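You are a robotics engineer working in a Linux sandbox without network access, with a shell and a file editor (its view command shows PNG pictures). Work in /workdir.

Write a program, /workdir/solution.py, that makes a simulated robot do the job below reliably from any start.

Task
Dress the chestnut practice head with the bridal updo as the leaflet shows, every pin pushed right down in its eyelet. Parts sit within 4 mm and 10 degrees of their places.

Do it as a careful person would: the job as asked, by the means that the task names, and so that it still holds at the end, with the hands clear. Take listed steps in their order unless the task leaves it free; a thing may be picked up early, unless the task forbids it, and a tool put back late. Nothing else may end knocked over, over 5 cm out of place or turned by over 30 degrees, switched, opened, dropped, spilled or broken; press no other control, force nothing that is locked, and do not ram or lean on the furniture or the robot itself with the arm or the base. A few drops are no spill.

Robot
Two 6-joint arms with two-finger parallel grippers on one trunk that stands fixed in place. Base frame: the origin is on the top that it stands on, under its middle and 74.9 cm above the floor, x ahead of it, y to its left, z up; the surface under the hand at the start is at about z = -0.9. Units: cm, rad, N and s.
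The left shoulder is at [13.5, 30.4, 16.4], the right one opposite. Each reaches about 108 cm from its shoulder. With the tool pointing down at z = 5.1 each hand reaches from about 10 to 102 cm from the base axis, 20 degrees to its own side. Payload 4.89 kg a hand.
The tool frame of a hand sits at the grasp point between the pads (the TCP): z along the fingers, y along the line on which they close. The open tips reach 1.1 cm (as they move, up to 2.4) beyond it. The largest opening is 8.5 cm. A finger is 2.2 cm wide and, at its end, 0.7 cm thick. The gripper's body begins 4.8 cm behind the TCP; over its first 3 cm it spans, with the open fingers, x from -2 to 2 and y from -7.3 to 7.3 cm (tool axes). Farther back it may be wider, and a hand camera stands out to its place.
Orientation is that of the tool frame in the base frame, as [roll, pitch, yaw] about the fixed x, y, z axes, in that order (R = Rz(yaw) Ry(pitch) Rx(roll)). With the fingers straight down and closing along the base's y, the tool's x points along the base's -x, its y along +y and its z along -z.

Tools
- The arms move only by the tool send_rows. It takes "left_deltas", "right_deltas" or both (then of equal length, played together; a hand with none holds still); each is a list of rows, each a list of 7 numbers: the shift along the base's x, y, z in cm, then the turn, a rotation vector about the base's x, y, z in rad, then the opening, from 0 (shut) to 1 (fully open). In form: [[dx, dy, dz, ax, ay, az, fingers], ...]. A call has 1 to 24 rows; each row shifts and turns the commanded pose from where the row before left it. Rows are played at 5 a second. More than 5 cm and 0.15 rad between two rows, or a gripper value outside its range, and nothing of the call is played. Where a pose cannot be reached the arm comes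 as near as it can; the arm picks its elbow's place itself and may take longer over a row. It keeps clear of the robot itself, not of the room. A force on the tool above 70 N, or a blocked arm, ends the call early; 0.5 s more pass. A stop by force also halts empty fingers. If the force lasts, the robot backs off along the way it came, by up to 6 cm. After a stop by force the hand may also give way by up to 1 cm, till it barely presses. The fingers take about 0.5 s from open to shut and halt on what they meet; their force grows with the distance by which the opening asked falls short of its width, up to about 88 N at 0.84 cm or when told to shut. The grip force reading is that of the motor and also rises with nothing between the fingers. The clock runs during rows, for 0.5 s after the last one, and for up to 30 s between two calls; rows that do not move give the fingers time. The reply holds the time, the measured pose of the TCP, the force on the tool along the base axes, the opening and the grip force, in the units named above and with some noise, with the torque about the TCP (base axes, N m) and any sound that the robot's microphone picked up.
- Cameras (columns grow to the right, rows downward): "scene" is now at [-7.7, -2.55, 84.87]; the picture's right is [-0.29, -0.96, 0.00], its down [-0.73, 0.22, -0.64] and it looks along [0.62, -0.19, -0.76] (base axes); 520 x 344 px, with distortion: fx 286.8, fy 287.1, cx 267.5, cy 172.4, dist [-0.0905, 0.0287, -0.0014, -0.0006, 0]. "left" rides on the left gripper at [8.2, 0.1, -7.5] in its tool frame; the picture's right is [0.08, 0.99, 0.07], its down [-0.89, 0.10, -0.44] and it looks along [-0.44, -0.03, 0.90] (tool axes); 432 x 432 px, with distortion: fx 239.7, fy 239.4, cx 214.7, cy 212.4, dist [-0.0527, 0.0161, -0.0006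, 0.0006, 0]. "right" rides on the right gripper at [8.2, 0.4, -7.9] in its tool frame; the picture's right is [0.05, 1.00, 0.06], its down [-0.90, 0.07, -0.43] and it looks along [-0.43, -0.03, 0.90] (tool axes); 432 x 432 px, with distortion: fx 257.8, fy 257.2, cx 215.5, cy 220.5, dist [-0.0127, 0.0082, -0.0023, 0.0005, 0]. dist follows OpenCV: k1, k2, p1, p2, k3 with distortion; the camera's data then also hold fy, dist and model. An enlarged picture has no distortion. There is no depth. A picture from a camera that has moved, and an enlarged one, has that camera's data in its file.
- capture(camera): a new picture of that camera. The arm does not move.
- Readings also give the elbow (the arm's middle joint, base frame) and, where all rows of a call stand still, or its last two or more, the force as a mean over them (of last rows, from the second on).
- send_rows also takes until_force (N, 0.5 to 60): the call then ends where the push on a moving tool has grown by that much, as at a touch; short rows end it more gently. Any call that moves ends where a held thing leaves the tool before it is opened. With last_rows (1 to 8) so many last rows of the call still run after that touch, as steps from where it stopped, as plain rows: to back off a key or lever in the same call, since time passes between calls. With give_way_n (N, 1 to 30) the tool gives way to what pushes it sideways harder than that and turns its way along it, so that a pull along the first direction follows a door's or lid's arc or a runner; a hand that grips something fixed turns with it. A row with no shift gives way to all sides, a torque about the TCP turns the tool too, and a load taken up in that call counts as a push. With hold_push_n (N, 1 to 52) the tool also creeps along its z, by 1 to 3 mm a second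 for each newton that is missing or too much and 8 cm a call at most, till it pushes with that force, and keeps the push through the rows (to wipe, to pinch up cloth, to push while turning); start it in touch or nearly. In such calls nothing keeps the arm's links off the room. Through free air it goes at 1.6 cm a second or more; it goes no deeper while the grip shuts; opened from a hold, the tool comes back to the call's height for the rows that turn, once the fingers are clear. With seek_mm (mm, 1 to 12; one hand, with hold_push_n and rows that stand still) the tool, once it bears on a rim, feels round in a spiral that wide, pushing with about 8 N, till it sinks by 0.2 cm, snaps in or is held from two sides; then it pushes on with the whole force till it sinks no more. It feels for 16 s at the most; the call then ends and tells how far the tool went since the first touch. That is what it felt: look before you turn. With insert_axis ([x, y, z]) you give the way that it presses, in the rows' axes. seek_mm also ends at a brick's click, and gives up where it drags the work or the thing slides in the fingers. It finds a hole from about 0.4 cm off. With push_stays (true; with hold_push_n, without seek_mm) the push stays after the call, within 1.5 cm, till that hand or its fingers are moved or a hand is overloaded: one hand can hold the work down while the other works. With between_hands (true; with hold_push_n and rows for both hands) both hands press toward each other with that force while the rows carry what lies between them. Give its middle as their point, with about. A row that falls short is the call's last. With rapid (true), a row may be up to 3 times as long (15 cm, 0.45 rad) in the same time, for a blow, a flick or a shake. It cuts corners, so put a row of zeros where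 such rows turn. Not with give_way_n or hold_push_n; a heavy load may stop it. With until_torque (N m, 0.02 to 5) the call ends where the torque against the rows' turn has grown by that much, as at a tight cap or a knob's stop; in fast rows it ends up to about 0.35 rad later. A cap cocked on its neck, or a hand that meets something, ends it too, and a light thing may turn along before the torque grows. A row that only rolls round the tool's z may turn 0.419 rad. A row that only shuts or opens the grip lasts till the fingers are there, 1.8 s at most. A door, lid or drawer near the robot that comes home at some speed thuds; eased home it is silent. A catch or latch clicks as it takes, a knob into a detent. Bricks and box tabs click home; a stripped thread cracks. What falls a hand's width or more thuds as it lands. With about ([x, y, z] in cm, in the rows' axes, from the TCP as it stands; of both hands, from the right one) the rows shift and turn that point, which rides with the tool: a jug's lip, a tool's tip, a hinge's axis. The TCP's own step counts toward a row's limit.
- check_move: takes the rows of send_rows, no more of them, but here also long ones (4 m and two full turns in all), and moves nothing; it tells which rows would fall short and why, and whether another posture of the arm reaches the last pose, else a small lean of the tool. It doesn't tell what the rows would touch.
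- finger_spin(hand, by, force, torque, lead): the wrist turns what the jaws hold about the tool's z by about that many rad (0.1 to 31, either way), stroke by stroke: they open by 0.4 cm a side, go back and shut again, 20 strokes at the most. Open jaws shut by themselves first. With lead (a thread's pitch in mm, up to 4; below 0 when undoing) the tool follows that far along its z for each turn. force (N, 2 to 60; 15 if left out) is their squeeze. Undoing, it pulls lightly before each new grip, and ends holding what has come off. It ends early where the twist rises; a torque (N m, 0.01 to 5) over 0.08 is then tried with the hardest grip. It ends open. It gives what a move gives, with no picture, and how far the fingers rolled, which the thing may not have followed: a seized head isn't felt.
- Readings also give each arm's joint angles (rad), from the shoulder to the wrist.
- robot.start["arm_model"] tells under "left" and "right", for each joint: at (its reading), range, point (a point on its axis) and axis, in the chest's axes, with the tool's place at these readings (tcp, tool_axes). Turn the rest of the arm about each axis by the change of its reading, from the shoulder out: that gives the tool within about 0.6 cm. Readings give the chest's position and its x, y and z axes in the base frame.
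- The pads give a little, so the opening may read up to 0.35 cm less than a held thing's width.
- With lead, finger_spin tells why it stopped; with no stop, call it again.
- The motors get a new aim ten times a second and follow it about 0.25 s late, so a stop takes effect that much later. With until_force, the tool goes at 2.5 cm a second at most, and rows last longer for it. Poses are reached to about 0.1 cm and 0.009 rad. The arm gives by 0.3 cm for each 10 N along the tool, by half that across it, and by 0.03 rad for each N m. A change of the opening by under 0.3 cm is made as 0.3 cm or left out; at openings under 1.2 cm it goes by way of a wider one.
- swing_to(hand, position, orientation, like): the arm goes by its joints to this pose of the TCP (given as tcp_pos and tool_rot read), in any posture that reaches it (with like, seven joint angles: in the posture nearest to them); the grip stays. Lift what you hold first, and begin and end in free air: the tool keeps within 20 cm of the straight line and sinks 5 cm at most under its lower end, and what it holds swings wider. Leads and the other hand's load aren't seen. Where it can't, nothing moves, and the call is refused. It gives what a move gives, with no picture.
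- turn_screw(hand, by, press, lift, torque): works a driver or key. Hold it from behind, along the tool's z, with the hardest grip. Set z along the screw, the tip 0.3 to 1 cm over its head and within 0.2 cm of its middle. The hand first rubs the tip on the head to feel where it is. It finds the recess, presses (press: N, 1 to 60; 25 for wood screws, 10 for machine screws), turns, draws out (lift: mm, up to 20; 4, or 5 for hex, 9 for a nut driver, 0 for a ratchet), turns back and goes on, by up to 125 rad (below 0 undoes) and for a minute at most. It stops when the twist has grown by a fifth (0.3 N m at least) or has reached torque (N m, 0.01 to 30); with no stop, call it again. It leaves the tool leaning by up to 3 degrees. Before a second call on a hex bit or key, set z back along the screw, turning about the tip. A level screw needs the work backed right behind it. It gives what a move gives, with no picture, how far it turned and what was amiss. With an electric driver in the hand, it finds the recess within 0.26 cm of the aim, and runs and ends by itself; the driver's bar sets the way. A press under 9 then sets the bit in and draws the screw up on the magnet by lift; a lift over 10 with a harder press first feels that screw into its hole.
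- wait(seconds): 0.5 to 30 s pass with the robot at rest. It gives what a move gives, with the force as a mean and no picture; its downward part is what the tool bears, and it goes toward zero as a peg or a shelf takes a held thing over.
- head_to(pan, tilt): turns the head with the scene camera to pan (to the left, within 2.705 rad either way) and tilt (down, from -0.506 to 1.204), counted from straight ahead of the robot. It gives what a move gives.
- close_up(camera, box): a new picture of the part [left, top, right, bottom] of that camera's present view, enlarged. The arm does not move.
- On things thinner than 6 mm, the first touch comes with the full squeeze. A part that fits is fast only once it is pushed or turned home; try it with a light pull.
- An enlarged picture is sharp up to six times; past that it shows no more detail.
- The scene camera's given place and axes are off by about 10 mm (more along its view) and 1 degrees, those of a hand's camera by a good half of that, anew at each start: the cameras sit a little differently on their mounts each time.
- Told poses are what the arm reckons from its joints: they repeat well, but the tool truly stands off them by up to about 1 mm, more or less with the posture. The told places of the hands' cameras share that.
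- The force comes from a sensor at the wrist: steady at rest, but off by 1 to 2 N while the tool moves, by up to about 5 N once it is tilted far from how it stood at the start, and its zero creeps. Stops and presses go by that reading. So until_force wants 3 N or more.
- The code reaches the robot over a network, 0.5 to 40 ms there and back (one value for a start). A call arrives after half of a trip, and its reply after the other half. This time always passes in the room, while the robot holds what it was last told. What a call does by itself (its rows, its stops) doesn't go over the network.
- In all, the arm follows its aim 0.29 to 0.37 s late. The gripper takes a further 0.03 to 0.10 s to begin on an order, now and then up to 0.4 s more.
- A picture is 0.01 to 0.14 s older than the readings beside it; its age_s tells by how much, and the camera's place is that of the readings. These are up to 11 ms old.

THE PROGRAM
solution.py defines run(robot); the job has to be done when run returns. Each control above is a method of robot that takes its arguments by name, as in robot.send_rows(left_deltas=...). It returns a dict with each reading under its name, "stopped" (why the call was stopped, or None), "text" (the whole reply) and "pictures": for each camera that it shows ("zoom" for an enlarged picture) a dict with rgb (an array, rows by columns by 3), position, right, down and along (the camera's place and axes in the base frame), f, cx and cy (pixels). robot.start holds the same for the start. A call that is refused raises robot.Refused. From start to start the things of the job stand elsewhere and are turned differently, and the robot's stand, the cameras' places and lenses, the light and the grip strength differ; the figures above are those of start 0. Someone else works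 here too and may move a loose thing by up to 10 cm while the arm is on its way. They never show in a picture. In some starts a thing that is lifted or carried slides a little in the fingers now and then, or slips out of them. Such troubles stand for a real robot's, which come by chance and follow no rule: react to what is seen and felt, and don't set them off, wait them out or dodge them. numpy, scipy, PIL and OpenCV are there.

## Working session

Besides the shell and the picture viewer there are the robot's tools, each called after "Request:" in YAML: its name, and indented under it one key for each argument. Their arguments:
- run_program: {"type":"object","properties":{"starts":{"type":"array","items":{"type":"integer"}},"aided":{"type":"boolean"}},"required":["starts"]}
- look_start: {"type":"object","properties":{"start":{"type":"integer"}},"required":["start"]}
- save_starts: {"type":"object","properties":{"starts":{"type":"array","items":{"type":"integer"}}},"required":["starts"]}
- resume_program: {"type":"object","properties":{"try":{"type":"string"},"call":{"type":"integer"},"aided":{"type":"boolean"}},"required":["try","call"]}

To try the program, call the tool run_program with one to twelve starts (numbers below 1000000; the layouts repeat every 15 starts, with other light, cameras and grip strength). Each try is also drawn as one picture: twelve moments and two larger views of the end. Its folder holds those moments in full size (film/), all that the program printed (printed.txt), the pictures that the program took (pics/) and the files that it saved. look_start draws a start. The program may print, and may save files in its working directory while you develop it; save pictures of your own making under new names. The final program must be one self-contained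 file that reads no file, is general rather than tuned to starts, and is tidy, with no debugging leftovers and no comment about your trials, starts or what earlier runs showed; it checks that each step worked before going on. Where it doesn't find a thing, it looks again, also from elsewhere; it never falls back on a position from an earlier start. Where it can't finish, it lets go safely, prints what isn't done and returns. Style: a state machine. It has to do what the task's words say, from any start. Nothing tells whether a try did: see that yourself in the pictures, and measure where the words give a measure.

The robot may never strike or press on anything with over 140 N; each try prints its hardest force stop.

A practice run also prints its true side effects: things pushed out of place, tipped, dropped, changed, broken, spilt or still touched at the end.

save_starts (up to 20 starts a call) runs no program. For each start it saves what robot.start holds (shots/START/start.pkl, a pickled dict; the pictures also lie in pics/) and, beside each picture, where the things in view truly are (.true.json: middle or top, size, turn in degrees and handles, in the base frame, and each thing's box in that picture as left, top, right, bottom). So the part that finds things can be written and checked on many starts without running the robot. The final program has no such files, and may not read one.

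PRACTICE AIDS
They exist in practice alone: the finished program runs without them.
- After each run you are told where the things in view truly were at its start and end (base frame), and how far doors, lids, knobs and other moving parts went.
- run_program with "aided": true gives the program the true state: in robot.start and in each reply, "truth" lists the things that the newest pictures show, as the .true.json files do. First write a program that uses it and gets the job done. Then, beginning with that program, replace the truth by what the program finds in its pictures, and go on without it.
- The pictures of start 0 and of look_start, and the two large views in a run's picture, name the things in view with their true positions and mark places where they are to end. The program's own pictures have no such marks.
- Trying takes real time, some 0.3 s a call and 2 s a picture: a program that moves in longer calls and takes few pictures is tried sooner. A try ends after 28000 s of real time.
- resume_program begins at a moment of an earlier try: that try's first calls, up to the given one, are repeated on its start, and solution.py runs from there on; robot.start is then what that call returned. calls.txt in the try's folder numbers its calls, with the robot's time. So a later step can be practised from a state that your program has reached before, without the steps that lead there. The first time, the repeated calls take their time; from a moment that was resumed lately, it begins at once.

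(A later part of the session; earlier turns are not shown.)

```bash
cd /workdir && cat src/d_shape.py src/e_find.py
```

```text
# ---------------------------------------------------------------- shapes of the things

class Piece:
    """A convex piece of one material: the hull of discs (x, y, z, radius) that lie square to the thing's z."""

    def __init__(self, material, discs, marks, thickness=None):
        self.material, self.discs, self.marks, self.weight = material, np.array(discs, float), marks, 1.0
        self.thickness = thickness or self.discs[:, 3].max() or np.inf
        half = (-0.03, 0.03, 0.5, 1.0, 1.57, 2.14, 2.64) if self.discs[:, 3].any() else np.arange(15) * np.pi / 15
        self.angles = np.r_[half, np.pi + np.array(half)]

    def outline(self, centres, frames, picture):
        """For each pose: evenly spaced pixels of the outline, their outward normals, and its length in pixels."""
        spots = (centres - picture.place)[:, None] + self.discs[:, :3] @ frames.transpose(0, 2, 1)
        sight, axis = unit(spots.mean(1)), frames[:, None, :, 2]
        side = unit(np.cross(axis[:, 0], sight))
        ways = (np.cos(self.angles)[:, None] * side[:, None]
                + np.sin(self.angles)[:, None] * np.cross(sight, side)[:, None])
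        spokes = ways - dot(ways, axis)[..., None] * axis
        extents = ways @ spots.transpose(0, 2, 1) + norm(spokes)[..., None] * self.discs[:, 3]
        outermost = (extents / dot(spots, sight[:, None])[:, None]).argmax(-1)
        each = np.arange(len(centres))[:, None]
        corners = picture.project(picture.place + spots[each, outermost] + self.discs[outermost, 3:] * unit(spokes))

        edges = np.roll(corners, -1, 1) - corners
        ends = np.cumsum(norm(edges), 1)
        marks = ends[:, -1:] * (np.arange(self.marks) + 0.5) / self.marks
        edge = (ends[:, None] < marks[..., None]).sum(-1)
        along = unit(edges[each, edge])
        pixels = (corners + edges)[each, edge] - along * (ends[each, edge] - marks)[..., None]
        return pixels, along[..., ::-1] * [1, -1], ends[:, -1]


class Shape:
    """A thing turned about its z. Profiles are (height, radius) from the bottom up."""

    def __init__(self, name, profiles, scale, bore=0.0):
        self.name, self.scale = name, scale
        profiles = [(material, scale * np.array(profile, float)) for material, profile in profiles]
        self.pieces = [Piece(material, np.c_[np.zeros((len(profile), 2)), profile], 20) for material, profile in profiles]
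        corners = np.vstack([profile for _, profile in profiles])
        self.bottom, self.top, self.radius = corners[0, 0], corners[-1, 0], corners[:, 1].max()
        self.profile, corners = corners, np.maximum(corners, [-np.inf, 0.25])
        inner = corners[::-1] * [1, -1] + [0, self.radius + scale * bore if bore else 0]
        self.section = Section(np.vstack([corners, inner]))

    def lowest(self, axes):
        """How far the thing reaches below its origin when its z points these ways."""
        rise = axes[..., 2:]
        return (self.profile[:, 1] * np.sqrt(np.maximum(1 - rise ** 2, 0)) - self.profile[:, 0] * rise).max(-1)

    def obstacles(self, centre, axes):
        return [Turned(self.section, centre, axes[:, 2])]


class Pin(Shape):
    """Its origin is the middle of its head; `collar` is the height of the face that rests on the eyelet."""

    def __init__(self, name, length, collar, head, scale):
        shaft = ("brass", [(-length, 0.03), (0.3 - length, 0.135), (-collar, 0.135)])
        super().__init__(name, [shaft] + head, scale)
        self.collar, self.material, self.bulk = -collar * scale, head[-1][0], self.pieces[-1:]
        self.landmarks = np.outer((self.top, 0, 0, self.bottom + 1), UP)
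        self.balls = np.array([(0, 0, 0, 1.15 * self.radius)]
                              + [(0, 0, z, 0.5) for z in np.linspace(self.bottom + 0.3, -1, 4)])


class Hoop(Shape):
    """The bun or the plait ring: a round wall of hair with a circle of eyelets on top."""

    def __init__(self, name, profile, bore, count, circle, proud, scale):
        super().__init__(name, [("hair", profile)], scale, bore)
        self.bore, self.pitch = bore * scale, 2 * np.pi / count
        self.eyelets = circle * scale * heading(np.arange(count) * self.pitch) + self.top * UP
        self.pieces[0].marks, self.pieces[0].weight = 40, 0.25
        self.pieces[0].angles = np.arange(36) * np.pi / 18
        self.pieces += [Piece("brass", [(*(eyelet - drop * UP), EYELET_RADIUS * scale) for drop in (0, proud)], 12, 0.14)
                        for eyelet in self.eyelets]
        self.bulk, self.landmarks = self.pieces[:1], self.eyelets
        wall = (self.radius - self.bore) / 2
        self.balls = np.c_[(self.bore + wall) * heading(np.arange(12) * np.pi / 6), np.full(12, wall + 0.4)]


class Block:
    """A wooden pin holder."""

    def __init__(self, size):
        self.name, self.size = "holder", size
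        self.pieces = [Piece("wood", np.c_[Box(np.zeros(3), np.eye(3), size).corners(), np.zeros(8)], 48)]

    def obstacles(self, centre, axes):
        return [Box(centre, axes, self.size)]


class Easel:
    """The leaflet: a board that leans back over its foot plate, with two struts behind it."""

    def __init__(self, width):
        self.name, self.width = "leaflet", width
        self.pieces = [Piece("card", [(x * width, y * width, z * width, 0) for y in (-0.5, 0.5)
                                      for x, z in ((0.23, 0), (-0.23, 0), (-0.124, 0.632))], 80)]

    def obstacles(self, centre, axes):
        boxes = (((0.053, 0, 0.316), -0.51, (0.015, 1, 0.724)), ((0, 0, 0), 0, (0.46, 1, 0.02)),
                 ((-0.1, 0, 0.2), 0, (0.24, 0.62, 0.4)))
        return [Box(centre + axes @ at * self.width, axes @ turn([0, 1, 0], lean), np.array(size) * self.width)
                for at, lean, size in boxes]


def kit(scale):
    """The shapes of the head and of the updo's parts at this size."""
    ball = [(-0.73 * np.cos(a), 0.73 * np.sin(a)) for a in np.linspace(0.2, 2.95, 7)]
    shapes = [
        Shape("head", [("hair", [(-23.05, 6.55), (-22.4, 6.55), (-22.2, 4.7), (-19, 4.4), (-16.6, 6.6), (-14, 8.0),
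                                 (-10.5, 8.5), (-7, 8.1), (-5, 7.2), (-3.7, 6.0), (-2.8, 4.5), (-2.4, 1.3),
                                 (-0.4, 1.2), (0, 0.5)])], scale),
        Hoop("bun", [(-1.68, 3.5), (-1.2, 4.2), (-0.6, 4.47), (0, 4.5), (0.6, 4.45), (1.2, 4.1), (1.62, 3.3)],
             1.35, 5, 3.07, 0.03, scale),
        Hoop("ring", [(-1.1, 6.4), (-0.6, 7.05), (0, 7.25), (0.6, 7.0), (1.0, 6.5)], 5.0, 8, 6.09, 0.2, scale),
        Pin("pearl", 2.87, 1.02, [("brass", [(-1.02, 0.54), (-0.82, 0.54)]), ("pearl", ball)], scale),
        Pin("blossom", 2.7, 0.85, [("brass", [(-0.85, 0.54), (-0.68, 0.54)]),
                                   ("blossom", [(-0.55, 0.5), (-0.3, 0.78), (0, 0.93), (0.3, 1.0), (0.45, 0.6)])], scale),
        Pin("curl", 3.42, 0.8, [("hair", [(-0.8, 1.29), (0.8, 1.29)])], scale),
        Pin("rose", 5.1, 3.2, [("stem", [(-3.2, 0.54), (-2.8, 0.54)]), ("stem", [(-2.6, 0.39), (-1.2, 0.42)]),
                               ("rose", [(-0.75, 0.85), (-0.35, 1.3), (0.1, 1.48), (0.35, 1.3), (0.7, 0.6)])], scale)]
    return {shape.name: shape for shape in shapes}


# ---------------------------------------------------------------- fitting a shape to pictures

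def edge_match(piece, centres, frames, picture, spread):
    """For each pose: how much of the piece's outline the picture bears out, and how much of it is in view (cm)."""
    pixels, normals, length = piece.outline(centres, frames, picture)
    density = picture.pixels_per_cm(centres.mean(0))
    image = picture.material(piece.material)
    inside = sample(image, pixels - normals * min(max(spread * density, 1.0), piece.thickness * density))
    outside = sample(image, pixels + normals * max(spread * density, 1.2))
    step = dot(inside[..., 1:] - outside[..., 1:], inside[..., 1:] - outside[..., 1:])
    trust, clear_step = (1.0, 0.01) if piece.material == "pearl" else (0.8, 0.05)
    match = inside[..., 0] - np.minimum(inside[..., 0], outside[..., 0]) * (1 - trust * step / (step + clear_step))
    return np.nan_to_num(match).mean(1) * length / density, np.isfinite(match).mean(1) * length / density


def outline_scores(pieces, centres, frames, pictures, spread, doubt=0.0):
    """For each pose, the length of outline that the pictures bear out to within `spread`, less `doubt` of it all."""
    scores = np.zeros(len(centres))
    for picture, piece in itertools.product(pictures, pieces):
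        borne_out, in_view = edge_match(piece, centres, frames, picture, spread)
        scores += piece.weight * (borne_out - doubt * in_view)
    return scores / max(len(pictures), 1)


def climb(score, centre, axes, shifts, turns, spreads, count=100):
    """Improves a pose by the cross-entropy method, with one round for each of the narrowing `spreads`."""
    random = np.random.default_rng(0)
    mean, covariance = np.zeros(6), np.diag(np.r_[np.ones(3) * shifts, np.ones(3) * turns] ** 2)
    best = mean
    for spread in spreads:
        tries = np.vstack([mean, best, random.multivariate_normal(mean, covariance, count)])
        scores = score(centre + tries[:, :3], Rotation.from_rotvec(tries[:, 3:]).as_matrix() @ axes, spread)
        elite = tries[np.argsort(-scores)[:count // 8]]
        covariance = 0.25 * covariance + 0.75 * (elite - mean).T @ (elite - mean) / len(elite)
        mean, best = elite.mean(0), elite[0]
    return scores.max(), centre + mean[:3], Rotation.from_rotvec(mean[3:]).as_matrix() @ axes


def frames_along(axes):
    """Some frame for each z axis."""
    first = unit(np.cross(axes, [0.6, 0.64, 0.48]))
    return np.stack([first, np.cross(axes, first), axes], -1)


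def all_ways(count):
    """Unit vectors spread evenly over the sphere."""
    z = np.linspace(1, -1, count)
    return heading(2.39996 * np.arange(count)) * np.sqrt(1 - z * z)[:, None] + z[:, None] * UP


class Thing:
    """A shape at a place."""

    def __init__(self, shape, centre, axes=np.eye(3)):
        self.shape, self.name, self.centre, self.axes = shape, shape.name, np.asarray(centre, float), axes
        self.setbacks = 0

    @property
    def axis(self):
        return self.axes[:, 2]

    def obstacles(self):
        return self.shape.obstacles(self.centre, self.axes)

    def bulk(self):
        """A pin's head as an obstacle to the view of its shaft; nothing for other things."""
        discs = self.shape.bulk[0].discs
        ends = self.centre + discs[[0, -1], 2:3] * self.axis
        return [Cylinder(*ends, self.shape.radius, 0.3)] if isinstance(self.shape, Pin) else []

    def landmarks(self):
        """Points that a good view of the thing shows."""
        return self.centre + self.shape.landmarks @ self.axes.T

    def surface(self):
        """Points that span the thing."""
        discs = np.vstack([piece.discs for piece in self.shape.pieces])
        if not discs[:, 3].any():
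            discs = np.vstack([np.linspace(a, b, 9) for a, b in itertools.combinations(discs, 2)])
        rims = discs[:, None, :3] + discs[:, None, 3:] * heading(np.arange(16) * np.pi / 8)
        return self.centre + rims.reshape(-1, 3) @ self.axes.T

    def share(self, pictures, pieces, spread=0.2):
        """The share of these pieces' outlines that the pictures bear out."""
        lengths = [edge_match(piece, self.centre[None], self.axes[None], picture, spread)
                   for picture, piece in itertools.product(pictures, pieces)]
        return float(sum(borne_out[0] for borne_out, _ in lengths) / (sum(in_view[0] for _, in_view in lengths) + 0.1))

# ---------------------------------------------------------------- finding the things

def fused(pictures, material, points):
    """How likely all the pictures that show each point show this material there."""
    values = np.array([sample(picture.material(material), picture.project(points))[..., 0] for picture in pictures])
    return np.nansum(values, 0) / (np.isfinite(values).sum(0) + 0.3)


def colours(pictures, points):
    """The colours that the pictures show at the points."""
    return np.vstack([sample(p.rgb.astype(np.float32), p.project(points))[p.shows(points)] for p in pictures])


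def in_sight(eyes, points, obstacles, start=0.7):
    """The least gap between the obstacles and each line of sight, from `start` cm off its point."""
    shares = np.geomspace(0.025, 1, 22) - 0.025
    steps = start + (norm(eyes - points)[:, None] - start) * shares
    return clearance(points[..., None, :] + unit(eyes - points)[:, None] * steps[..., None], shares, obstacles, 1.0)


def showing(pictures, point, obstacles=()):
    """Those of the pictures that have the point in plain view."""
    return [p for p in pictures if p.shows(point, 5) and in_sight(p.place, point[None], obstacles)[0] > 0]


def mask_above(pictures, things, level):
    """Leaves out of the pictures what the parts of these things above a level hide."""
    for thing in things:
        surface = thing.surface()
        for picture in pictures:
            picture.mask(surface[surface[:, 2] > level])


def fit_standing(shape, centres, frames, pictures, spreads):
    """Slides and turns a shape on the table from the best of the given poses. Returns its score and the thing."""
    def score(at, turned, spread):
        return outline_scores(shape.pieces, at, turned, pictures, spread, doubt=0.35)

    best = score(centres, frames, spreads[0]).argmax()
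    value, *pose = climb(score, centres[best], frames[best], [spreads[0], spreads[0], 0], [0, 0, 0.12], spreads, 64)
    return value, Thing(shape, *pose)


def find_leaflet(pictures, places, direction):
    """The leaflet, whose foot is at one of the places and which stands roughly square to the table, or None."""
    inside = np.stack(grid((-5, 0, 4), (-16, -8, 0, 8, 16), (1, 8)), 1) @ turn(UP, direction).T
    likely = fused(pictures, "card", places[:, None] + inside).mean(1)
    near = places[likely.argmax()]
    pictures = [p for p in pictures if p.shows(near + inside).mean() > 0.1 and p.depth(near) > 20]
    x, y, yaw = grid((-4, 0, 4), (-5, 0, 5), direction + np.linspace(-0.3, 0.3, 5))
    centres, frames = near + np.stack([x, y, 0 * x], 1), turn(UP, yaw)
    fits = [fit_standing(Easel(width), centres, frames, pictures, np.geomspace(3, 0.7, 7)) for width in (39, 41, 43, 45, 47)]
    leaflet = max(fits, key=lambda fit: fit[0])[1]
    return leaflet if leaflet.share(pictures, leaflet.shape.pieces, 1.0) > 0.3 else None


def find_holders(pictures, places, scale):
    """The wooden holders; each may stand on any face."""
    inside = np.array([(0, 0, 0.3), (0, 0, 3), (1.2, 0, 2.5), (-1.2, 0, 2.5), (0, 1.2, 2.5), (0, -1.2, 2.5)])
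    likely = fused(pictures, "wood", places[:, None] + inside).mean(1)
    holders = []
    for _ in range(4):
        if likely.max() < 0.5:
            break
        near = places[(likely > 0.8 * likely.max()) & (norm(places - places[likely.argmax()]) < 13)].mean(0)
        views = showing(pictures, near + 3 * UP)
        x, y, yaw = grid((-2, 0, 2), (-2, 0, 2), np.arange(10) * np.pi / 10)
        centres, frames = near + np.stack([x, y, 0 * x], 1), turn(UP, yaw)
        sizes = [scale * np.roll([length, 9.07, 3.37], face) for length in (19.0, 14.3) for face in range(3)]
        holder = max((fit_standing(Block(size), centres + size[2] / 2 * UP, frames, views, np.geomspace(1.4, 0.2, 8))
                      for size in sizes), key=lambda fit: fit[0])[1]
        if holder.share(views, holder.shape.pieces, 0.4) > 0.5 and all(norm(holder.centre - h.centre) > 6 for h in holders):
            holders.append(holder)
            likely[holder.obstacles()[0].distance(places) < 2.5] = 0
        likely[norm(places - near) < 5] = 0
    return holders


def fit_hoop(shape, near, pictures):
    """The bun or ring near a place, turned as its eyelets show."""
    def score(pieces):
        return lambda centres, frames, spread: outline_scores(pieces, centres, frames, pictures, spread)

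    _, centre, _ = climb(score(shape.pieces[:1]), near, np.eye(3), 0.6, 0, np.geomspace(1, 0.3, 5), 64)
    frames = turn(UP, np.arange(0, shape.pitch, 0.025))
    axes = frames[score(shape.pieces[1:])(np.tile(centre, (len(frames), 1)), frames, 0.25).argmax()]
    return Thing(shape, *climb(score(shape.pieces), centre, axes, 0.15, [0, 0, 0.03], np.geomspace(0.25, 0.08, 7), 64)[1:])


def find_hoop(shape, pictures, places):
    """The bun or ring that lies at one of the places, or None."""
    spokes = heading(np.arange(12) * np.pi / 6)
    wall, outside, hole = (fused(pictures, "hair", places[:, None] + radius * spokes - shape.bottom * UP).mean(1)
                           for radius in ((shape.radius + shape.bore) / 2, shape.radius + 1.5, max(shape.bore - 2, 0)))
    likely = wall - outside - 0.3 * hole
    near = places[likely.argmax()] - shape.bottom * UP
    views = showing(pictures, near)
    hoop = fit_hoop(shape, near, views)
    return hoop if hoop.share(views, shape.pieces[:1], 0.7) > 0.5 else None


def refit(thing, pieces, pictures, shifts, turns):
    """The thing, moved a little so that these pieces of it fit the pictures."""
    def score(centres, frames, spread):
        return outline_scores(pieces, centres, frames, pictures, spread) - 0.2 * norm(centres - thing.centre) ** 2

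    return Thing(thing.shape, *climb(score, thing.centre, thing.axes, shifts, turns, np.geomspace(0.4, 0.06, 12), 120)[1:])


def swing_pin(shape, centre, score, ways):
    """The best pose of a pin whose head is near the centre and whose axis is near one of the ways."""
    frames = frames_along(ways)
    scores = score(np.tile(centre, (len(frames), 1)), frames, 0.3)
    fits = []
    for _ in range(4):
        start = frames[scores.argmax()]
        scores[angle_between(ways, start[:, 2]) < 0.3 * np.ptp(ways, axis=0).min()] = -np.inf
        fits.append(climb(score, centre, start, 0.15, 0.12, (0.3, 0.25, 0.2, 0.2, 0.15), 80))
    _, *pose = max(fits, key=lambda fit: fit[0])
    return Thing(shape, *climb(score, *pose, 0.1, 0.06, np.geomspace(0.2, 0.05, 9))[1:])


def fit_pin(shape, near, pictures, floor):
    """The loose pin that fits the pictures best with its head near the given place.

    It tends to rest on the floor; a high head under which no shaft shows is that of an upright pin.
    """
    def head_alone(centres, frames, spread):
        lean = np.minimum(angle_between(frames[:, :, 2], UP), 0.5)
        return outline_scores(shape.bulk, centres, frames, pictures, spread) - lean

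    def whole(centres, frames, spread):
        height = centres[:, 2] - shape.lowest(frames[:, :, 2]) - floor
        return (outline_scores(shape.pieces, centres, frames, pictures, spread, doubt=0.3)
                - 3 * np.maximum(-height - 0.25, 0) - 1.5 * np.clip(height - 0.25, 0, 0.5))

    _, centre, _ = climb(head_alone, near, np.eye(3), 0.35, 1.5, (0.5, 0.5, 0.4, 0.3, 0.3), 80)
    pin = swing_pin(shape, centre, whole, all_ways(700))
    if pin.share(pictures, shape.pieces[:1]) < 0.4 and centre[2] + shape.bottom > floor - 0.6:
        pin = Thing(shape, *climb(head_alone, centre, np.eye(3), 0.15, 0.2, np.geomspace(0.3, 0.06, 10))[1:])
    return pin


def fit_held_pin(expected, pictures):
    """The pin between the fingers, which may have slid or swung from where it is expected."""
    def score(centres, frames, spread):
        return (outline_scores(shape.pieces[:-1], centres, frames, pictures, spread, doubt=0.3)
                + 0.4 * outline_scores(shape.bulk, centres, frames, pictures, spread, doubt=0.3)
                - norm(centres - expected.centre) ** 2 - 0.5 * angle_between(frames[:, :, 2], expected.axis))

    shape, ways = expected.shape, all_ways(3000)
    pin = swing_pin(shape, expected.centre, score, ways[angle_between(ways, expected.axis) < 1.1])
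    swing = turn(np.cross(expected.axis, pin.axis), angle_between(expected.axis, pin.axis))
    return Thing(shape, pin.centre, swing @ expected.axes)


def register(picture, eyelet, scale):
    """Shifts the picture's camera so that an eyelet shows at its known place, if it shows clearly."""
    rim = Piece("brass", [(0, 0, z, EYELET_RADIUS * scale) for z in (0, -0.12)], 24, 0.14)
    _, seen, axes = climb(lambda centres, frames, spread: outline_scores([rim], centres, frames, [picture], spread),
                          eyelet, np.eye(3), 0.12, 0, np.geomspace(0.15, 0.05, 6))
    shift, sight = eyelet - seen, unit(eyelet - picture.place)
    shift -= sight * (shift @ sight)
    if outline_scores([rim], seen[None], axes[None], [picture], 0.1)[0] > 1.0 and norm(shift) < 0.4:
        picture.place = picture.place + shift


def head_likeness(shape, pictures, points, obstacles):
    """How much each point looks like the middle of such a pin's head, over the pictures that have it in view."""
    values = []
    for picture in pictures:
        image = picture.material("gleam" if shape.name == "pearl" else shape.material)
        spokes = shape.radius * heading(np.arange(8) * np.pi / 4) @ picture.axes.T
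        inside, outside = (sample(image, picture.project(points[:, None] + k * spokes))[..., 0] for k in (0.5, 1.4))
        value = inside.mean(1) - np.sort(outside, 1)[:, 2:7].mean(1)
        values.append(np.where(in_sight(picture.place, points, obstacles) > 0.2, value, np.nan))
    return np.nansum(values, 0) / (np.isfinite(values).sum(0) + 0.7)


def find_pin_heads(shape, pictures, points, obstacles):
    """Those of the points at which the head of such a pin seems to be, the likeliest first, with their likeness."""
    points = points[fused(pictures, "gleam" if shape.name == "pearl" else shape.material, points) > 0.12]
    likeness = head_likeness(shape, pictures, points, obstacles) if len(points) else np.zeros(0)
    found = []
    while len(points) and likeness.max() > 0.12 and len(found) < 8:
        found.append((points[likeness.argmax()], likeness.max()))
        likeness[norm((points - found[-1][0]) * [1, 1, 0.6]) < shape.radius + 0.9] = 0
    return found


def find_screws(pictures, head, scale):
    """The bearing of one of the four bright screws in the head's black foot, or None."""
    angles = np.arange(720) * np.pi / 360
    circle = head.centre + scale * (5.8 * heading(angles) - 22.4 * UP)
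    spokes = 0.36 * scale * heading(np.arange(12) * np.pi / 6)
    contrasts = []
    for picture in pictures:
        inside, outside = (sample(picture.material("card"), picture.project(circle[:, None] + k * spokes))[..., 3]
                           for k in (0.6, 1.45))
        contrast = np.clip(inside - outside, -0.1, 0.1).mean(1)
        contrasts.append(np.where(in_sight(picture.place, circle, head.obstacles(), 1.5) > 0, contrast, np.nan))
    contrasts = np.reshape(contrasts, (-1, 180))
    folded = ndimage.gaussian_filter1d(np.nansum(contrasts, 0) / (np.isfinite(contrasts).sum(0) + 0.5), 3, mode="wrap")
    return angles[folded.argmax()] if folded.max() > 0.04 else None
```

```bash
cd /workdir && cat src/c_see.py; ls runs | tail -20; cat runs/023_start18/printed.txt
```

```text
# ---------------------------------------------------------------- colours

def tones(picture, blur=0.8):
    """Redness, blueness (log ratios to green) and log brightness of each pixel."""
    logs = np.log(cv2.GaussianBlur(picture.rgb.astype(np.float32), (0, 0), blur) + 6)
    return np.stack([logs[..., 0] - logs[..., 1], logs[..., 2] - logs[..., 1], logs.mean(-1)], -1)


def commonest_green(values):
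    """The tone of the green table top: the commonest one among the greener of the given tones."""
    greener = values[values[:, 0] <= np.percentile(values[:, 0], 5) + 0.12]
    tone = np.median(greener, 0)
    for _ in range(3):
        tone = np.median(values[norm(values[:, :2] - tone[:2]) < 0.07], 0)
    return tone


def ramp(values, zero, one):
    return np.clip((values - zero) / (one - zero), 0, 1)


def middle(values):
    """The median of complex numbers."""
    return np.median(values.real) + 1j * np.median(values.imag)


class Palette:
    """How one camera shows colours: the table top counts as white, and the head's hair as hue 0 and saturation 1."""
    # Hues (degrees) and saturations at which a material begins, is sure, is still sure, and ends.
    RANGES = {"hair": ((-24, -14, 10, 18), (0.25, 0.7, 3, 4)),
              "wood": ((-14, -5, 32, 42), (0.2, 0.32, 3, 4)),
              "brass": ((4, 13, 50, 65), (0.22, 0.5, 3, 4)),
              "stem": ((45, 60, 115, 135), (0.2, 0.35, 3, 4)),
              "rose": ((-50, -40, -20, -11), (0.25, 0.55, 3, 4)),
              "blossom": ((-85, -65, -20, -10), (0.22, 0.4, 3, 4)),
              "card": ((-150, -125, -20, 5), (0.04, 0.08, 0.3, 0.4))}
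    # For a whole pearl and for its lit side: the log brightness, from the picture's median, where it begins and is sure.
    LIGHTS = {"pearl": (-1.0, -0.6), "gleam": (-0.15, 0.4)}

    def __init__(self):
        self.white, self.hair = np.ones(3, np.float32), 1.0

    def chroma(self, rgb):
        """Colours as complex numbers: the angle is the hue and the length the saturation."""
        rgb = rgb / self.white
        return rgb @ (np.exp(2j * np.pi / 3 * np.arange(3)) / self.hair).astype(np.complex64) / (rgb.mean(-1) + 0.05)

    def learn(self, hair, table):
        self.white, self.hair = np.median(table, 0), 1.0
        self.hair = middle(self.chroma(hair))

    def material(self, rgb, name):
        rgb = cv2.GaussianBlur(rgb.astype(np.float32), (0, 0), 0.8)
        chroma, light = self.chroma(rgb), np.log((rgb / self.white).mean(-1) + 0.05)
        saturation = np.abs(chroma)
        if name in self.LIGHTS:
            likely = ramp(saturation, 0.38, 0.26) * ramp(light - np.median(light), *self.LIGHTS[name])
        else:
            hues, saturations = self.RANGES[name]
            likely = (np.interp(np.degrees(np.angle(chroma)), hues, (0, 1, 1, 0))
                      * np.interp(saturation, saturations, (0, 1, 1, 0)))
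        return np.stack([likely, chroma.real, chroma.imag, 0.35 * light], -1).astype(np.float32)


def pixel_grid(picture):
    return np.stack(np.meshgrid(np.arange(picture.size[0]), np.arange(picture.size[1])), -1).astype(float)


def opened(mask, size):
    return cv2.morphologyEx(mask.astype(np.uint8), cv2.MORPH_OPEN, disc(size)).astype(bool)


def closed(mask, size):
    return cv2.morphologyEx(mask.astype(np.uint8), cv2.MORPH_CLOSE, disc(size)).astype(bool)


def disc(size):
    size = int(size) // 2 * 2 + 1
    return cv2.getStructuringElement(cv2.MORPH_ELLIPSE, (size, size))


def largest_patch(mask):
    labels, count = ndimage.label(mask)
    return labels == 1 + np.argmax(np.bincount(labels.ravel())[1:]) if count else mask


def find_head_roughly(picture):
    """The head's place and the table's direction from a scene picture, or None."""
    tone = tones(picture)
    ground = picture.on_plane(pixel_grid(picture), np.zeros(3))
    ahead = (ground[..., 0] > 30) & (ground[..., 0] < 100) & (np.abs(ground[..., 1]) < 50)
    tone -= commonest_green(tone[ahead])
    top = largest_patch(opened(norm(tone[..., :2]) < 0.1, 3) & (norm(ground) < 150))
    direction = wrap(np.radians(cv2.minAreaRect(ground[top][:, :2].astype(np.float32))[2]), np.pi / 2)

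    hair = closed((tone[..., 0] > 0.35) & (tone[..., 2] < -0.2), 5).astype(np.float32)
    black = (tone[..., 2] < -0.8).astype(np.float32)
    x, y = grid(np.arange(50, 110, 0.5), np.arange(-50, 50, 0.5))
    places = np.stack([x, y, np.zeros_like(x)], 1)[:, None]
    cap = np.vstack([heading(np.pi + np.linspace(-1.6, 1.6, 9)) * radius + height * UP
                     for radius, height in ((2, 20.5), (5, 20.0), (7, 18.5), (8, 16.5))])
    foot = heading(np.pi + np.linspace(-1.3, 1.3, 9)) * 5.5 + 0.5 * UP
    scores = sample(hair, picture.project(places + cap)).mean(1) + sample(black, picture.project(places + foot)).mean(1)
    if scores.max() < 1.3:
        return None
    return places[scores > scores.max() - 0.08, 0].mean(0), direction


# ---------------------------------------------------------------- eyelets

def from_above(picture, centre, width, step):
    """The picture laid flat on the level plane through `centre`: its colours and their places."""
    marks = np.arange(-width / 2, width / 2 + step / 2, step)
    places = centre + np.stack([*np.meshgrid(marks, marks), np.zeros((len(marks),) * 2)], -1)
    blur = max(0.5, 0.4 * step * picture.pixels_per_cm(centre))
    return sample(cv2.GaussianBlur(picture.rgb.astype(np.float32), (0, 0), blur), picture.project(places)), places


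def brassiness(rgb):
    """High on brass, low on hair."""
    return np.log(rgb + 6) @ np.array([-1.0, 2.0, -0.3], np.float32)


def eyelet_scores(rgb, step, radius):
    """How much each place of a flat picture looks like the middle of an eyelet."""
    marks = np.arange(-int(1.7 * radius / step), int(1.7 * radius / step) + 1) * step / radius
    x, y = np.meshgrid(marks, marks)
    r, brass = np.hypot(x, y), brassiness(rgb)

    def mean_over(mask):
        return cv2.filter2D(brass, -1, (mask / mask.sum()).astype(np.float32))

    hole = mean_over(r < 0.4)
    sectors = []
    for angle in np.arange(6) * np.pi / 3:
        sector = np.abs(wrap(np.arctan2(y, x) - angle)) < 0.6
        rim = mean_over(sector & (r > 0.62) & (r < 0.98))
        sectors.append(np.minimum(rim - mean_over(sector & (r > 1.15) & (r < 1.6)), rim - hole))
    return np.sort(sectors, 0)[:4].mean(0)


def eyelet_rim(picture, centre, radius):
    """The middle and radius of the rim near `centre`, on its level plane, or None."""
    spokes = heading(np.arange(48) * np.pi / 24)
    brass = brassiness(cv2.GaussianBlur(picture.rgb.astype(np.float32), (0, 0), 0.6))
    for spread in (0.35, 0.15):
        radii = radius * np.arange(0.5, 1.5, 0.02)
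        falls = -ndimage.gaussian_filter1d(sample(brass, picture.project(centre + spokes[:, None] * radii[:, None])),
                                           2.5, axis=1, order=1, mode="nearest")
        found = radii[np.argmax(np.where(np.abs(radii / radius - 1) < spread, falls, -1), 1)]
        fit = optimize.least_squares(lambda c: spokes[:, :2] @ c[:2] + c[2] - found, [0, 0, np.median(found)],
                                     loss="cauchy", f_scale=0.02)
        centre, radius = centre + [*fit.x[:2], 0], fit.x[2]
    return (centre, radius) if np.mean(np.abs(fit.fun) < 0.035) > 0.55 else None


def find_eyelet(picture, near, width):
    """The eyelet that shows best within a square round `near`: its middle on that level, or None."""
    rgb, places = from_above(picture, near, width, 0.05)
    radii = EYELET_RADIUS * np.array([0.8, 0.9, 1.0, 1.12, 1.25])
    scores = np.array([eyelet_scores(rgb, 0.05, radius) for radius in radii]) * picture.shows(places, 8)
    size, *at = np.unravel_index(scores.argmax(), scores.shape)
    rim = eyelet_rim(picture, places[tuple(at)], radii[size]) if scores.max() > 0.15 else None
    return None if rim is None else rim[0]


class MountFit:
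    """Finds a hand camera's mounting error, and one fixed point, from many views of that point."""
    SPREAD = np.array([0.5, 0.5, 0.8, 0.012, 0.012, 0.012, 5.0, 5.0, 5.0])
    NOISE = 0.03

    def __init__(self, point):
        self.guess = np.r_[np.zeros(6), point]
        self.fix, self.point = np.zeros(6), point
        self.covariance = np.diag(self.SPREAD ** 2)
        self.views, self.misses = [], np.zeros(0)

    def _errors(self, values):
        errors = [(values - self.guess) / self.SPREAD]
        for picture, pixel in self.views:
            picture.correct(values[:6])
            errors.append((picture.project(values[6:]) - pixel) / picture.pixels_per_cm(values[6:]) / self.NOISE)
        return np.concatenate(errors)

    def add(self, picture, pixel):
        self.views.append((picture, pixel))
        fit = optimize.least_squares(self._errors, np.r_[self.fix, self.point], x_scale=self.SPREAD,
                                     loss="soft_l1", f_scale=2.5)
        self.fix, self.point = fit.x[:6], fit.x[6:]
        self.covariance = np.linalg.inv(fit.jac.T @ fit.jac)
        self.misses = norm(self._errors(fit.x)[9:].reshape(-1, 2)) * self.NOISE

    def gain(self, eyes, eye_axes):
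        """How much a view from each of these camera poses would tell."""
        local = np.einsum("ni,nij->nj", self.point - eyes, eye_axes)
        ray = unit(local)
        slopes = np.concatenate([np.broadcast_to(-np.eye(3), eye_axes.shape), np.cross(np.eye(3), local[:, None]),
                                 eye_axes.transpose(0, 2, 1)], -1)
        slopes = (np.eye(3) - ray[:, :, None] * ray[:, None]) @ slopes / self.NOISE
        return np.linalg.slogdet(np.eye(3) + slopes @ self.covariance @ slopes.transpose(0, 2, 1))[1]

016_start4
017_start4
018_start4
019_start4
020_start4
021_start4
022_start15
022_start17
022_start18
022_start19
022_start21
022_start22
022_start23
022_start24
022_start25
022_start26
022_start27
022_start28
023_start17
023_start18
[0] find_head n=1 t=None cpu=0.1 
[1] calibrate n=5 t=None cpu=2.9 
[2] survey n=61 t=None cpu=12.1 scale 0.941 top [79.12 -7.8  21.5 ] dir -0.5 fittings 3
[3] inspect n=111 t=None cpu=0.2 bun [ 62.17 -25.76   1.38] [0. 0. 1.]
[4] plan n=117 t=None cpu=0.0 right direct=True cost 2.5 slant 26
[5] pick n=117 t=189.0 cpu=0.0 w 4.02 of 4.00
[6] carry n=125 t=192.5 cpu=0.0 
[7] align n=126 t=211.2 cpu=0.3 off [0.03 0.05 5.27] axis [-0.  0.  1.] short 0.15 shares [0.02 0.   0.  ]
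[8] align n=137 t=None cpu=0.3 off [0.03 0.03 3.24] axis [-0. -0.  1.] short 0.15 shares [0.85 0.73 0.63]
[9] lower n=146 t=232.1 cpu=0.0 
[10] check_hoop n=152 t=None cpu=0.2 off [-0.1   0.09  0.09] turn [ 0.16 -0.14 -7.21]
[11] inspect n=158 t=None cpu=1.1 ring [67.   10.27  0.83] [0. 0. 1.]
[12] plan n=165 t=None cpu=0.0 left direct=True cost 3.7 slant 27
[13] pick n=165 t=277.0 cpu=1.8 w 2.5 of 2.40
[14] carry n=175 t=281.1 cpu=0.0 
[15] align n=176 t=298.6 cpu=0.3 off [0.04 0.04 7.  ] axis [ 0. -0.  1.] short 2.15 shares [0.   0.04 0.05]
[16] align n=187 t=None cpu=0.3 off [ 0.   -0.04  4.93] axis [ 0. -0.  1.] short 2.15 shares [0.69 0.84 0.78]
[17] lower n=196 t=319.7 cpu=0.0 
[18] check_hoop n=202 t=None cpu=0.2 off [0.03 0.03 0.08] turn [ 0.31 -0.08 -0.42]
[19] inspect n=208 t=None cpu=0.3 pearl [84.76 30.63  3.95] [0.05 0.   1.  ]
[20] plan n=214 t=None cpu=0.3 left direct=True cost 1.3 slant 10
[21] pick n=214 t=349.0 cpu=0.0 w 1.36 of 1.37
[22] carry n=222 t=352.5 cpu=0.0 
[23] align n=223 t=None cpu=0.4 off [ 0.06 -0.07  2.71] axis [0.02 0.05 1.  ] short 0.10 shares [0.23 0.78 0.64]
[24] lower n=232 t=374.6 cpu=0.0 
press False -0.07365391533067367 [ 1.6 -1.3  0.2]
[25] press n=238 t=383.4 cpu=0.1 
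[26] inspect n=242 t=None cpu=0.3 pearl [85.11 21.7   3.97] [-0.01 -0.01  1.  ]
[27] plan n=248 t=None cpu=0.3 left direct=True cost 1.3 slant 0
[28] pick n=248 t=404.4 cpu=0.0 w 1.36 of 1.37
[29] carry n=256 t=415.6 cpu=0.0 
[30] align n=259 t=None cpu=0.4 off [ 0.07 -0.09  2.44] axis [ 0.03 -0.01  1.  ] short 0.10 shares [0.55 0.87 0.87]
[31] lower n=269 t=441.2 cpu=0.0 
press False -0.056840081038945556 [ 1.2 -1.7  0.6]
[32] press n=275 t=449.6 cpu=0.1 
[33] inspect n=279 t=None cpu=0.3 pearl [85.3  17.22  3.98] [0.01 0.02 1.  ]
[34] plan n=285 t=None cpu=0.3 left direct=True cost 1.9 slant 20
[35] pick n=285 t=471.2 cpu=0.0 w 1.33 of 1.37
[36] carry n=293 t=476.5 cpu=0.0 
Setback in align: the pearl sits badly in the fingers.
Traceback (most recent call last):
  File "solution.py", line 1985, in run
    state = hook(job, name) or job.step(state)
                               ~~~~~~~~^^^^^^^
  File "solution.py", line 1635, in step
    return self.recover(trouble)
           ~~~~~~~~~~~~^^^^^^^^^
  File "solution.py", line 1921, in recover
    raise trouble
  File "solution.py", line 1631, in step
    return state()
  File "solution.py", line 1833, in align
    raise Setback(f"the {held.name} sits badly in the fingers")
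sol.Setback: the pearl sits badly in the fingers
```

```bash
cd /workdir && cat show.py logs.py pv.py | head -80; python3 show.py runs/023_start18 144 158
```

```text
import sys
from logs import *
L=load(sys.argv[1],False)
a=int(sys.argv[2]); b=int(sys.argv[3]) if len(sys.argv)>3 else None
std=('tcp_pos','tool_rot','wrist_force','torque:','gripper_width','grip_force','joint angles','elbow:','chest ','head pan','time_s','joints allow','taken','times; it has')
for l in L[a:b]:
    r=l['rep'];kw=dict(l['kw'])
    h=[k[:-7] for k in kw if k.endswith('_deltas')]
    s=f"{l['n']} {l['tag']} {l['name'][:5]}"
    if h:
        h=h[0];rows=np.array(kw.pop(h+'_deltas'))
        s+=f" {h[0]} t={r['time_s']} n={len(rows)} d={rows[:,:3].sum(0).round(2)} g={rows[-1,6]*8.5:.2f} {kw or ''} -> {r[h+'_tcp_pos']} F={r[h+'_wrist_force']} w={r[h+'_gripper_width']} gf={r[h+'_grip_force']}"
        if len(sys.argv)>4: s+=f" q={r[h+'_joint angles']} rot={r[h+'_tool_rot']}"
    ex=[t for t in r['text'].split('\n') if not any(k in t for k in std)]
    print(s,' | '.join(ex))
import pickle,glob,cv2,numpy as np,os
def load(run, pics=True):
    out=[]
    for fn in sorted(glob.glob(run+'/log[0-9]*.pkl')):
        with open(fn,'rb') as f:
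            while True:
                try: n,tag,name,kw,rec,t=pickle.load(f)
                except EOFError: break
                if pics:
                    for p in rec['pictures'].values(): p['rgb']=cv2.imdecode(np.frombuffer(p['rgb'],np.uint8),1)[:,:,::-1].copy()
                out.append(dict(n=n,tag=tag,name=name,kw=kw,rep=rec,t=t,pic=(list(rec['pictures'].values()) or [None])[0]))
    return out
def src(*extra):
    ns={}
    for f in sorted(glob.glob('/workdir/src/[a-h]_*.py'))+list(extra): exec(compile(open(f).read(),f,'exec'),ns)
    return ns
def plane(p,o,u,v,ur,vr,k,sample,step=1):
    U,V=np.meshgrid(np.arange(ur[0],ur[1],1/k),np.arange(vr[1],vr[0],-1/k))
    im=sample(p.rgb.astype(np.float32),p.project(o+U[...,None]*u+V[...,None]*v))
    im=(255*(im/255)**0.7).astype(np.uint8)[:,:,::-1].copy()
    ov=im.copy()
    for a in np.arange(ur[0],ur[1],step):
        cv2.line(ov,(int((a-ur[0])*k),0),(int((a-ur[0])*k),2000),(0,255,255) if round(a/step)%5==0 else (255,255,255),1)
    for a in np.arange(vr[0],vr[1],step):
        cv2.line(ov,(0,int((vr[1]-a)*k)),(2000,int((vr[1]-a)*k)),(0,255,255) if round(a/step)%5==0 else (255,255,255),1)
    im=cv2.addWeighted(im,.75,ov,.25,0)
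    for a in np.arange(vr[0],vr[1],step):
        if round(a/step)%5==0: cv2.putText(im,'%g'%round(a,2),(0,int((vr[1]-a)*k)),0,.5,(0,0,255),1)
    return im
import sys
from logs import *; from mont import mont
L=load(sys.argv[1]); a=int(sys.argv[2]); b=int(sys.argv[3]); cols=int(sys.argv[4]) if len(sys.argv)>4 else 4; sz=int(sys.argv[5]) if len(sys.argv)>5 else 432
P=[l for l in L if l['pic'] is not None and a<=l['n']<b and l['n']>0 and (len(sys.argv)<7 or sys.argv[6] in l['tag'])]
mont([(255*(l['pic']['rgb'][:,:,::-1]/255)**0.8).astype(np.uint8) for l in P],cols,'/workdir/tmp/a.png',(sz,sz),[f"{l['n']} {l['tag']}" for l in P])
144 8 align send_ l t=222.1 n=2 d=[0. 0. 0.] g=8.50  -> [69.63, -4.19, 36.16] F=[1.2, -0.1, -0.7] w=8.5 gf=0.1 left_mean force: [1.03, -0.11, -0.78] | right_mean force: [0.75, -0.37, 0.44]
145 8 align close 
146 9 lower send_ r t=223.2 n=1 d=[-0.04 -0.03 -0.29] g=2.70 {'until_force': 5.0} -> [80.49, -10.9, 25.7] F=[0.5, 0.1, 0.6] w=3.98 gf=58.6 
147 9 lower send_ r t=224.0 n=1 d=[-0.05  0.05 -0.37] g=2.70 {'until_force': 5.0} -> [80.36, -10.89, 25.39] F=[0.9, -0.3, 0.3] w=3.98 gf=59.2 
148 9 lower send_ r t=226.3 n=8 d=[ 0.08  0.04 -0.96] g=2.70 {'until_force': 3} -> [80.48, -10.86, 24.42] F=[0.8, -0.2, 0.6] w=3.98 gf=58.5 
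149 9 lower send_ r t=228.2 n=6 d=[-0.04  0.01 -1.49] g=2.70 {'until_force': 3} -> [80.42, -10.85, 22.87] F=[0.6, -0.5, 0.6] w=3.98 gf=58.7 
150 9 lower send_ r t=229.2 n=1 d=[0. 0. 0.] g=4.53  -> [80.41, -10.84, 22.87] F=[0.8, -0.3, 0.9] w=4.52 gf=0.0 left_mean force: [1.07, -0.15, -0.77] | right_mean force: [0.68, -0.28, 0.69]
151 9 lower send_ r t=232.1 n=11 d=[ 0.88 -2.03  4.6 ] g=4.53 {'until_force': 10} -> [81.28, -12.85, 27.58] F=[0.6, -0.3, -0.3] w=4.52 gf=0.0 
152 10 check_hoop send_ r t=234.0 n=6 d=[-1.9   2.18 14.14] g=4.53  -> [79.41, -10.62, 41.67] F=[0.0, -0.5, 0.2] w=4.52 gf=0.1 
153 10 check_hoop send_ r t=235.1 n=2 d=[0. 0. 0.] g=4.53  -> [79.42, -10.65, 41.63] F=[0.1, -0.1, -0.1] w=4.52 gf=0.1 left_mean force: [1.09, -0.12, -0.75] | right_mean force: [0.14, -0.31, -0.08]
154 10 check_hoop close 
155 10 check_hoop send_ r t=240.2 n=22 d=[  2.6  -15.15 -12.17] g=4.53  -> [82.06, -25.79, 29.54] F=[1.3, 0.4, 0.6] w=4.52 gf=0.1 
156 10 check_hoop send_ r t=241.2 n=2 d=[0. 0. 0.] g=4.53  -> [82.05, -25.78, 29.53] F=[1.1, 0.1, 0.9] w=4.52 gf=0.2 left_mean force: [1.06, -0.17, -0.75] | right_mean force: [1.19, 0.32, 0.87]
157 10 check_hoop close 
```

```bash
cd /workdir && python3 pv.py runs/023_start18 137 160 5 300
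```

```text
(no output)
```

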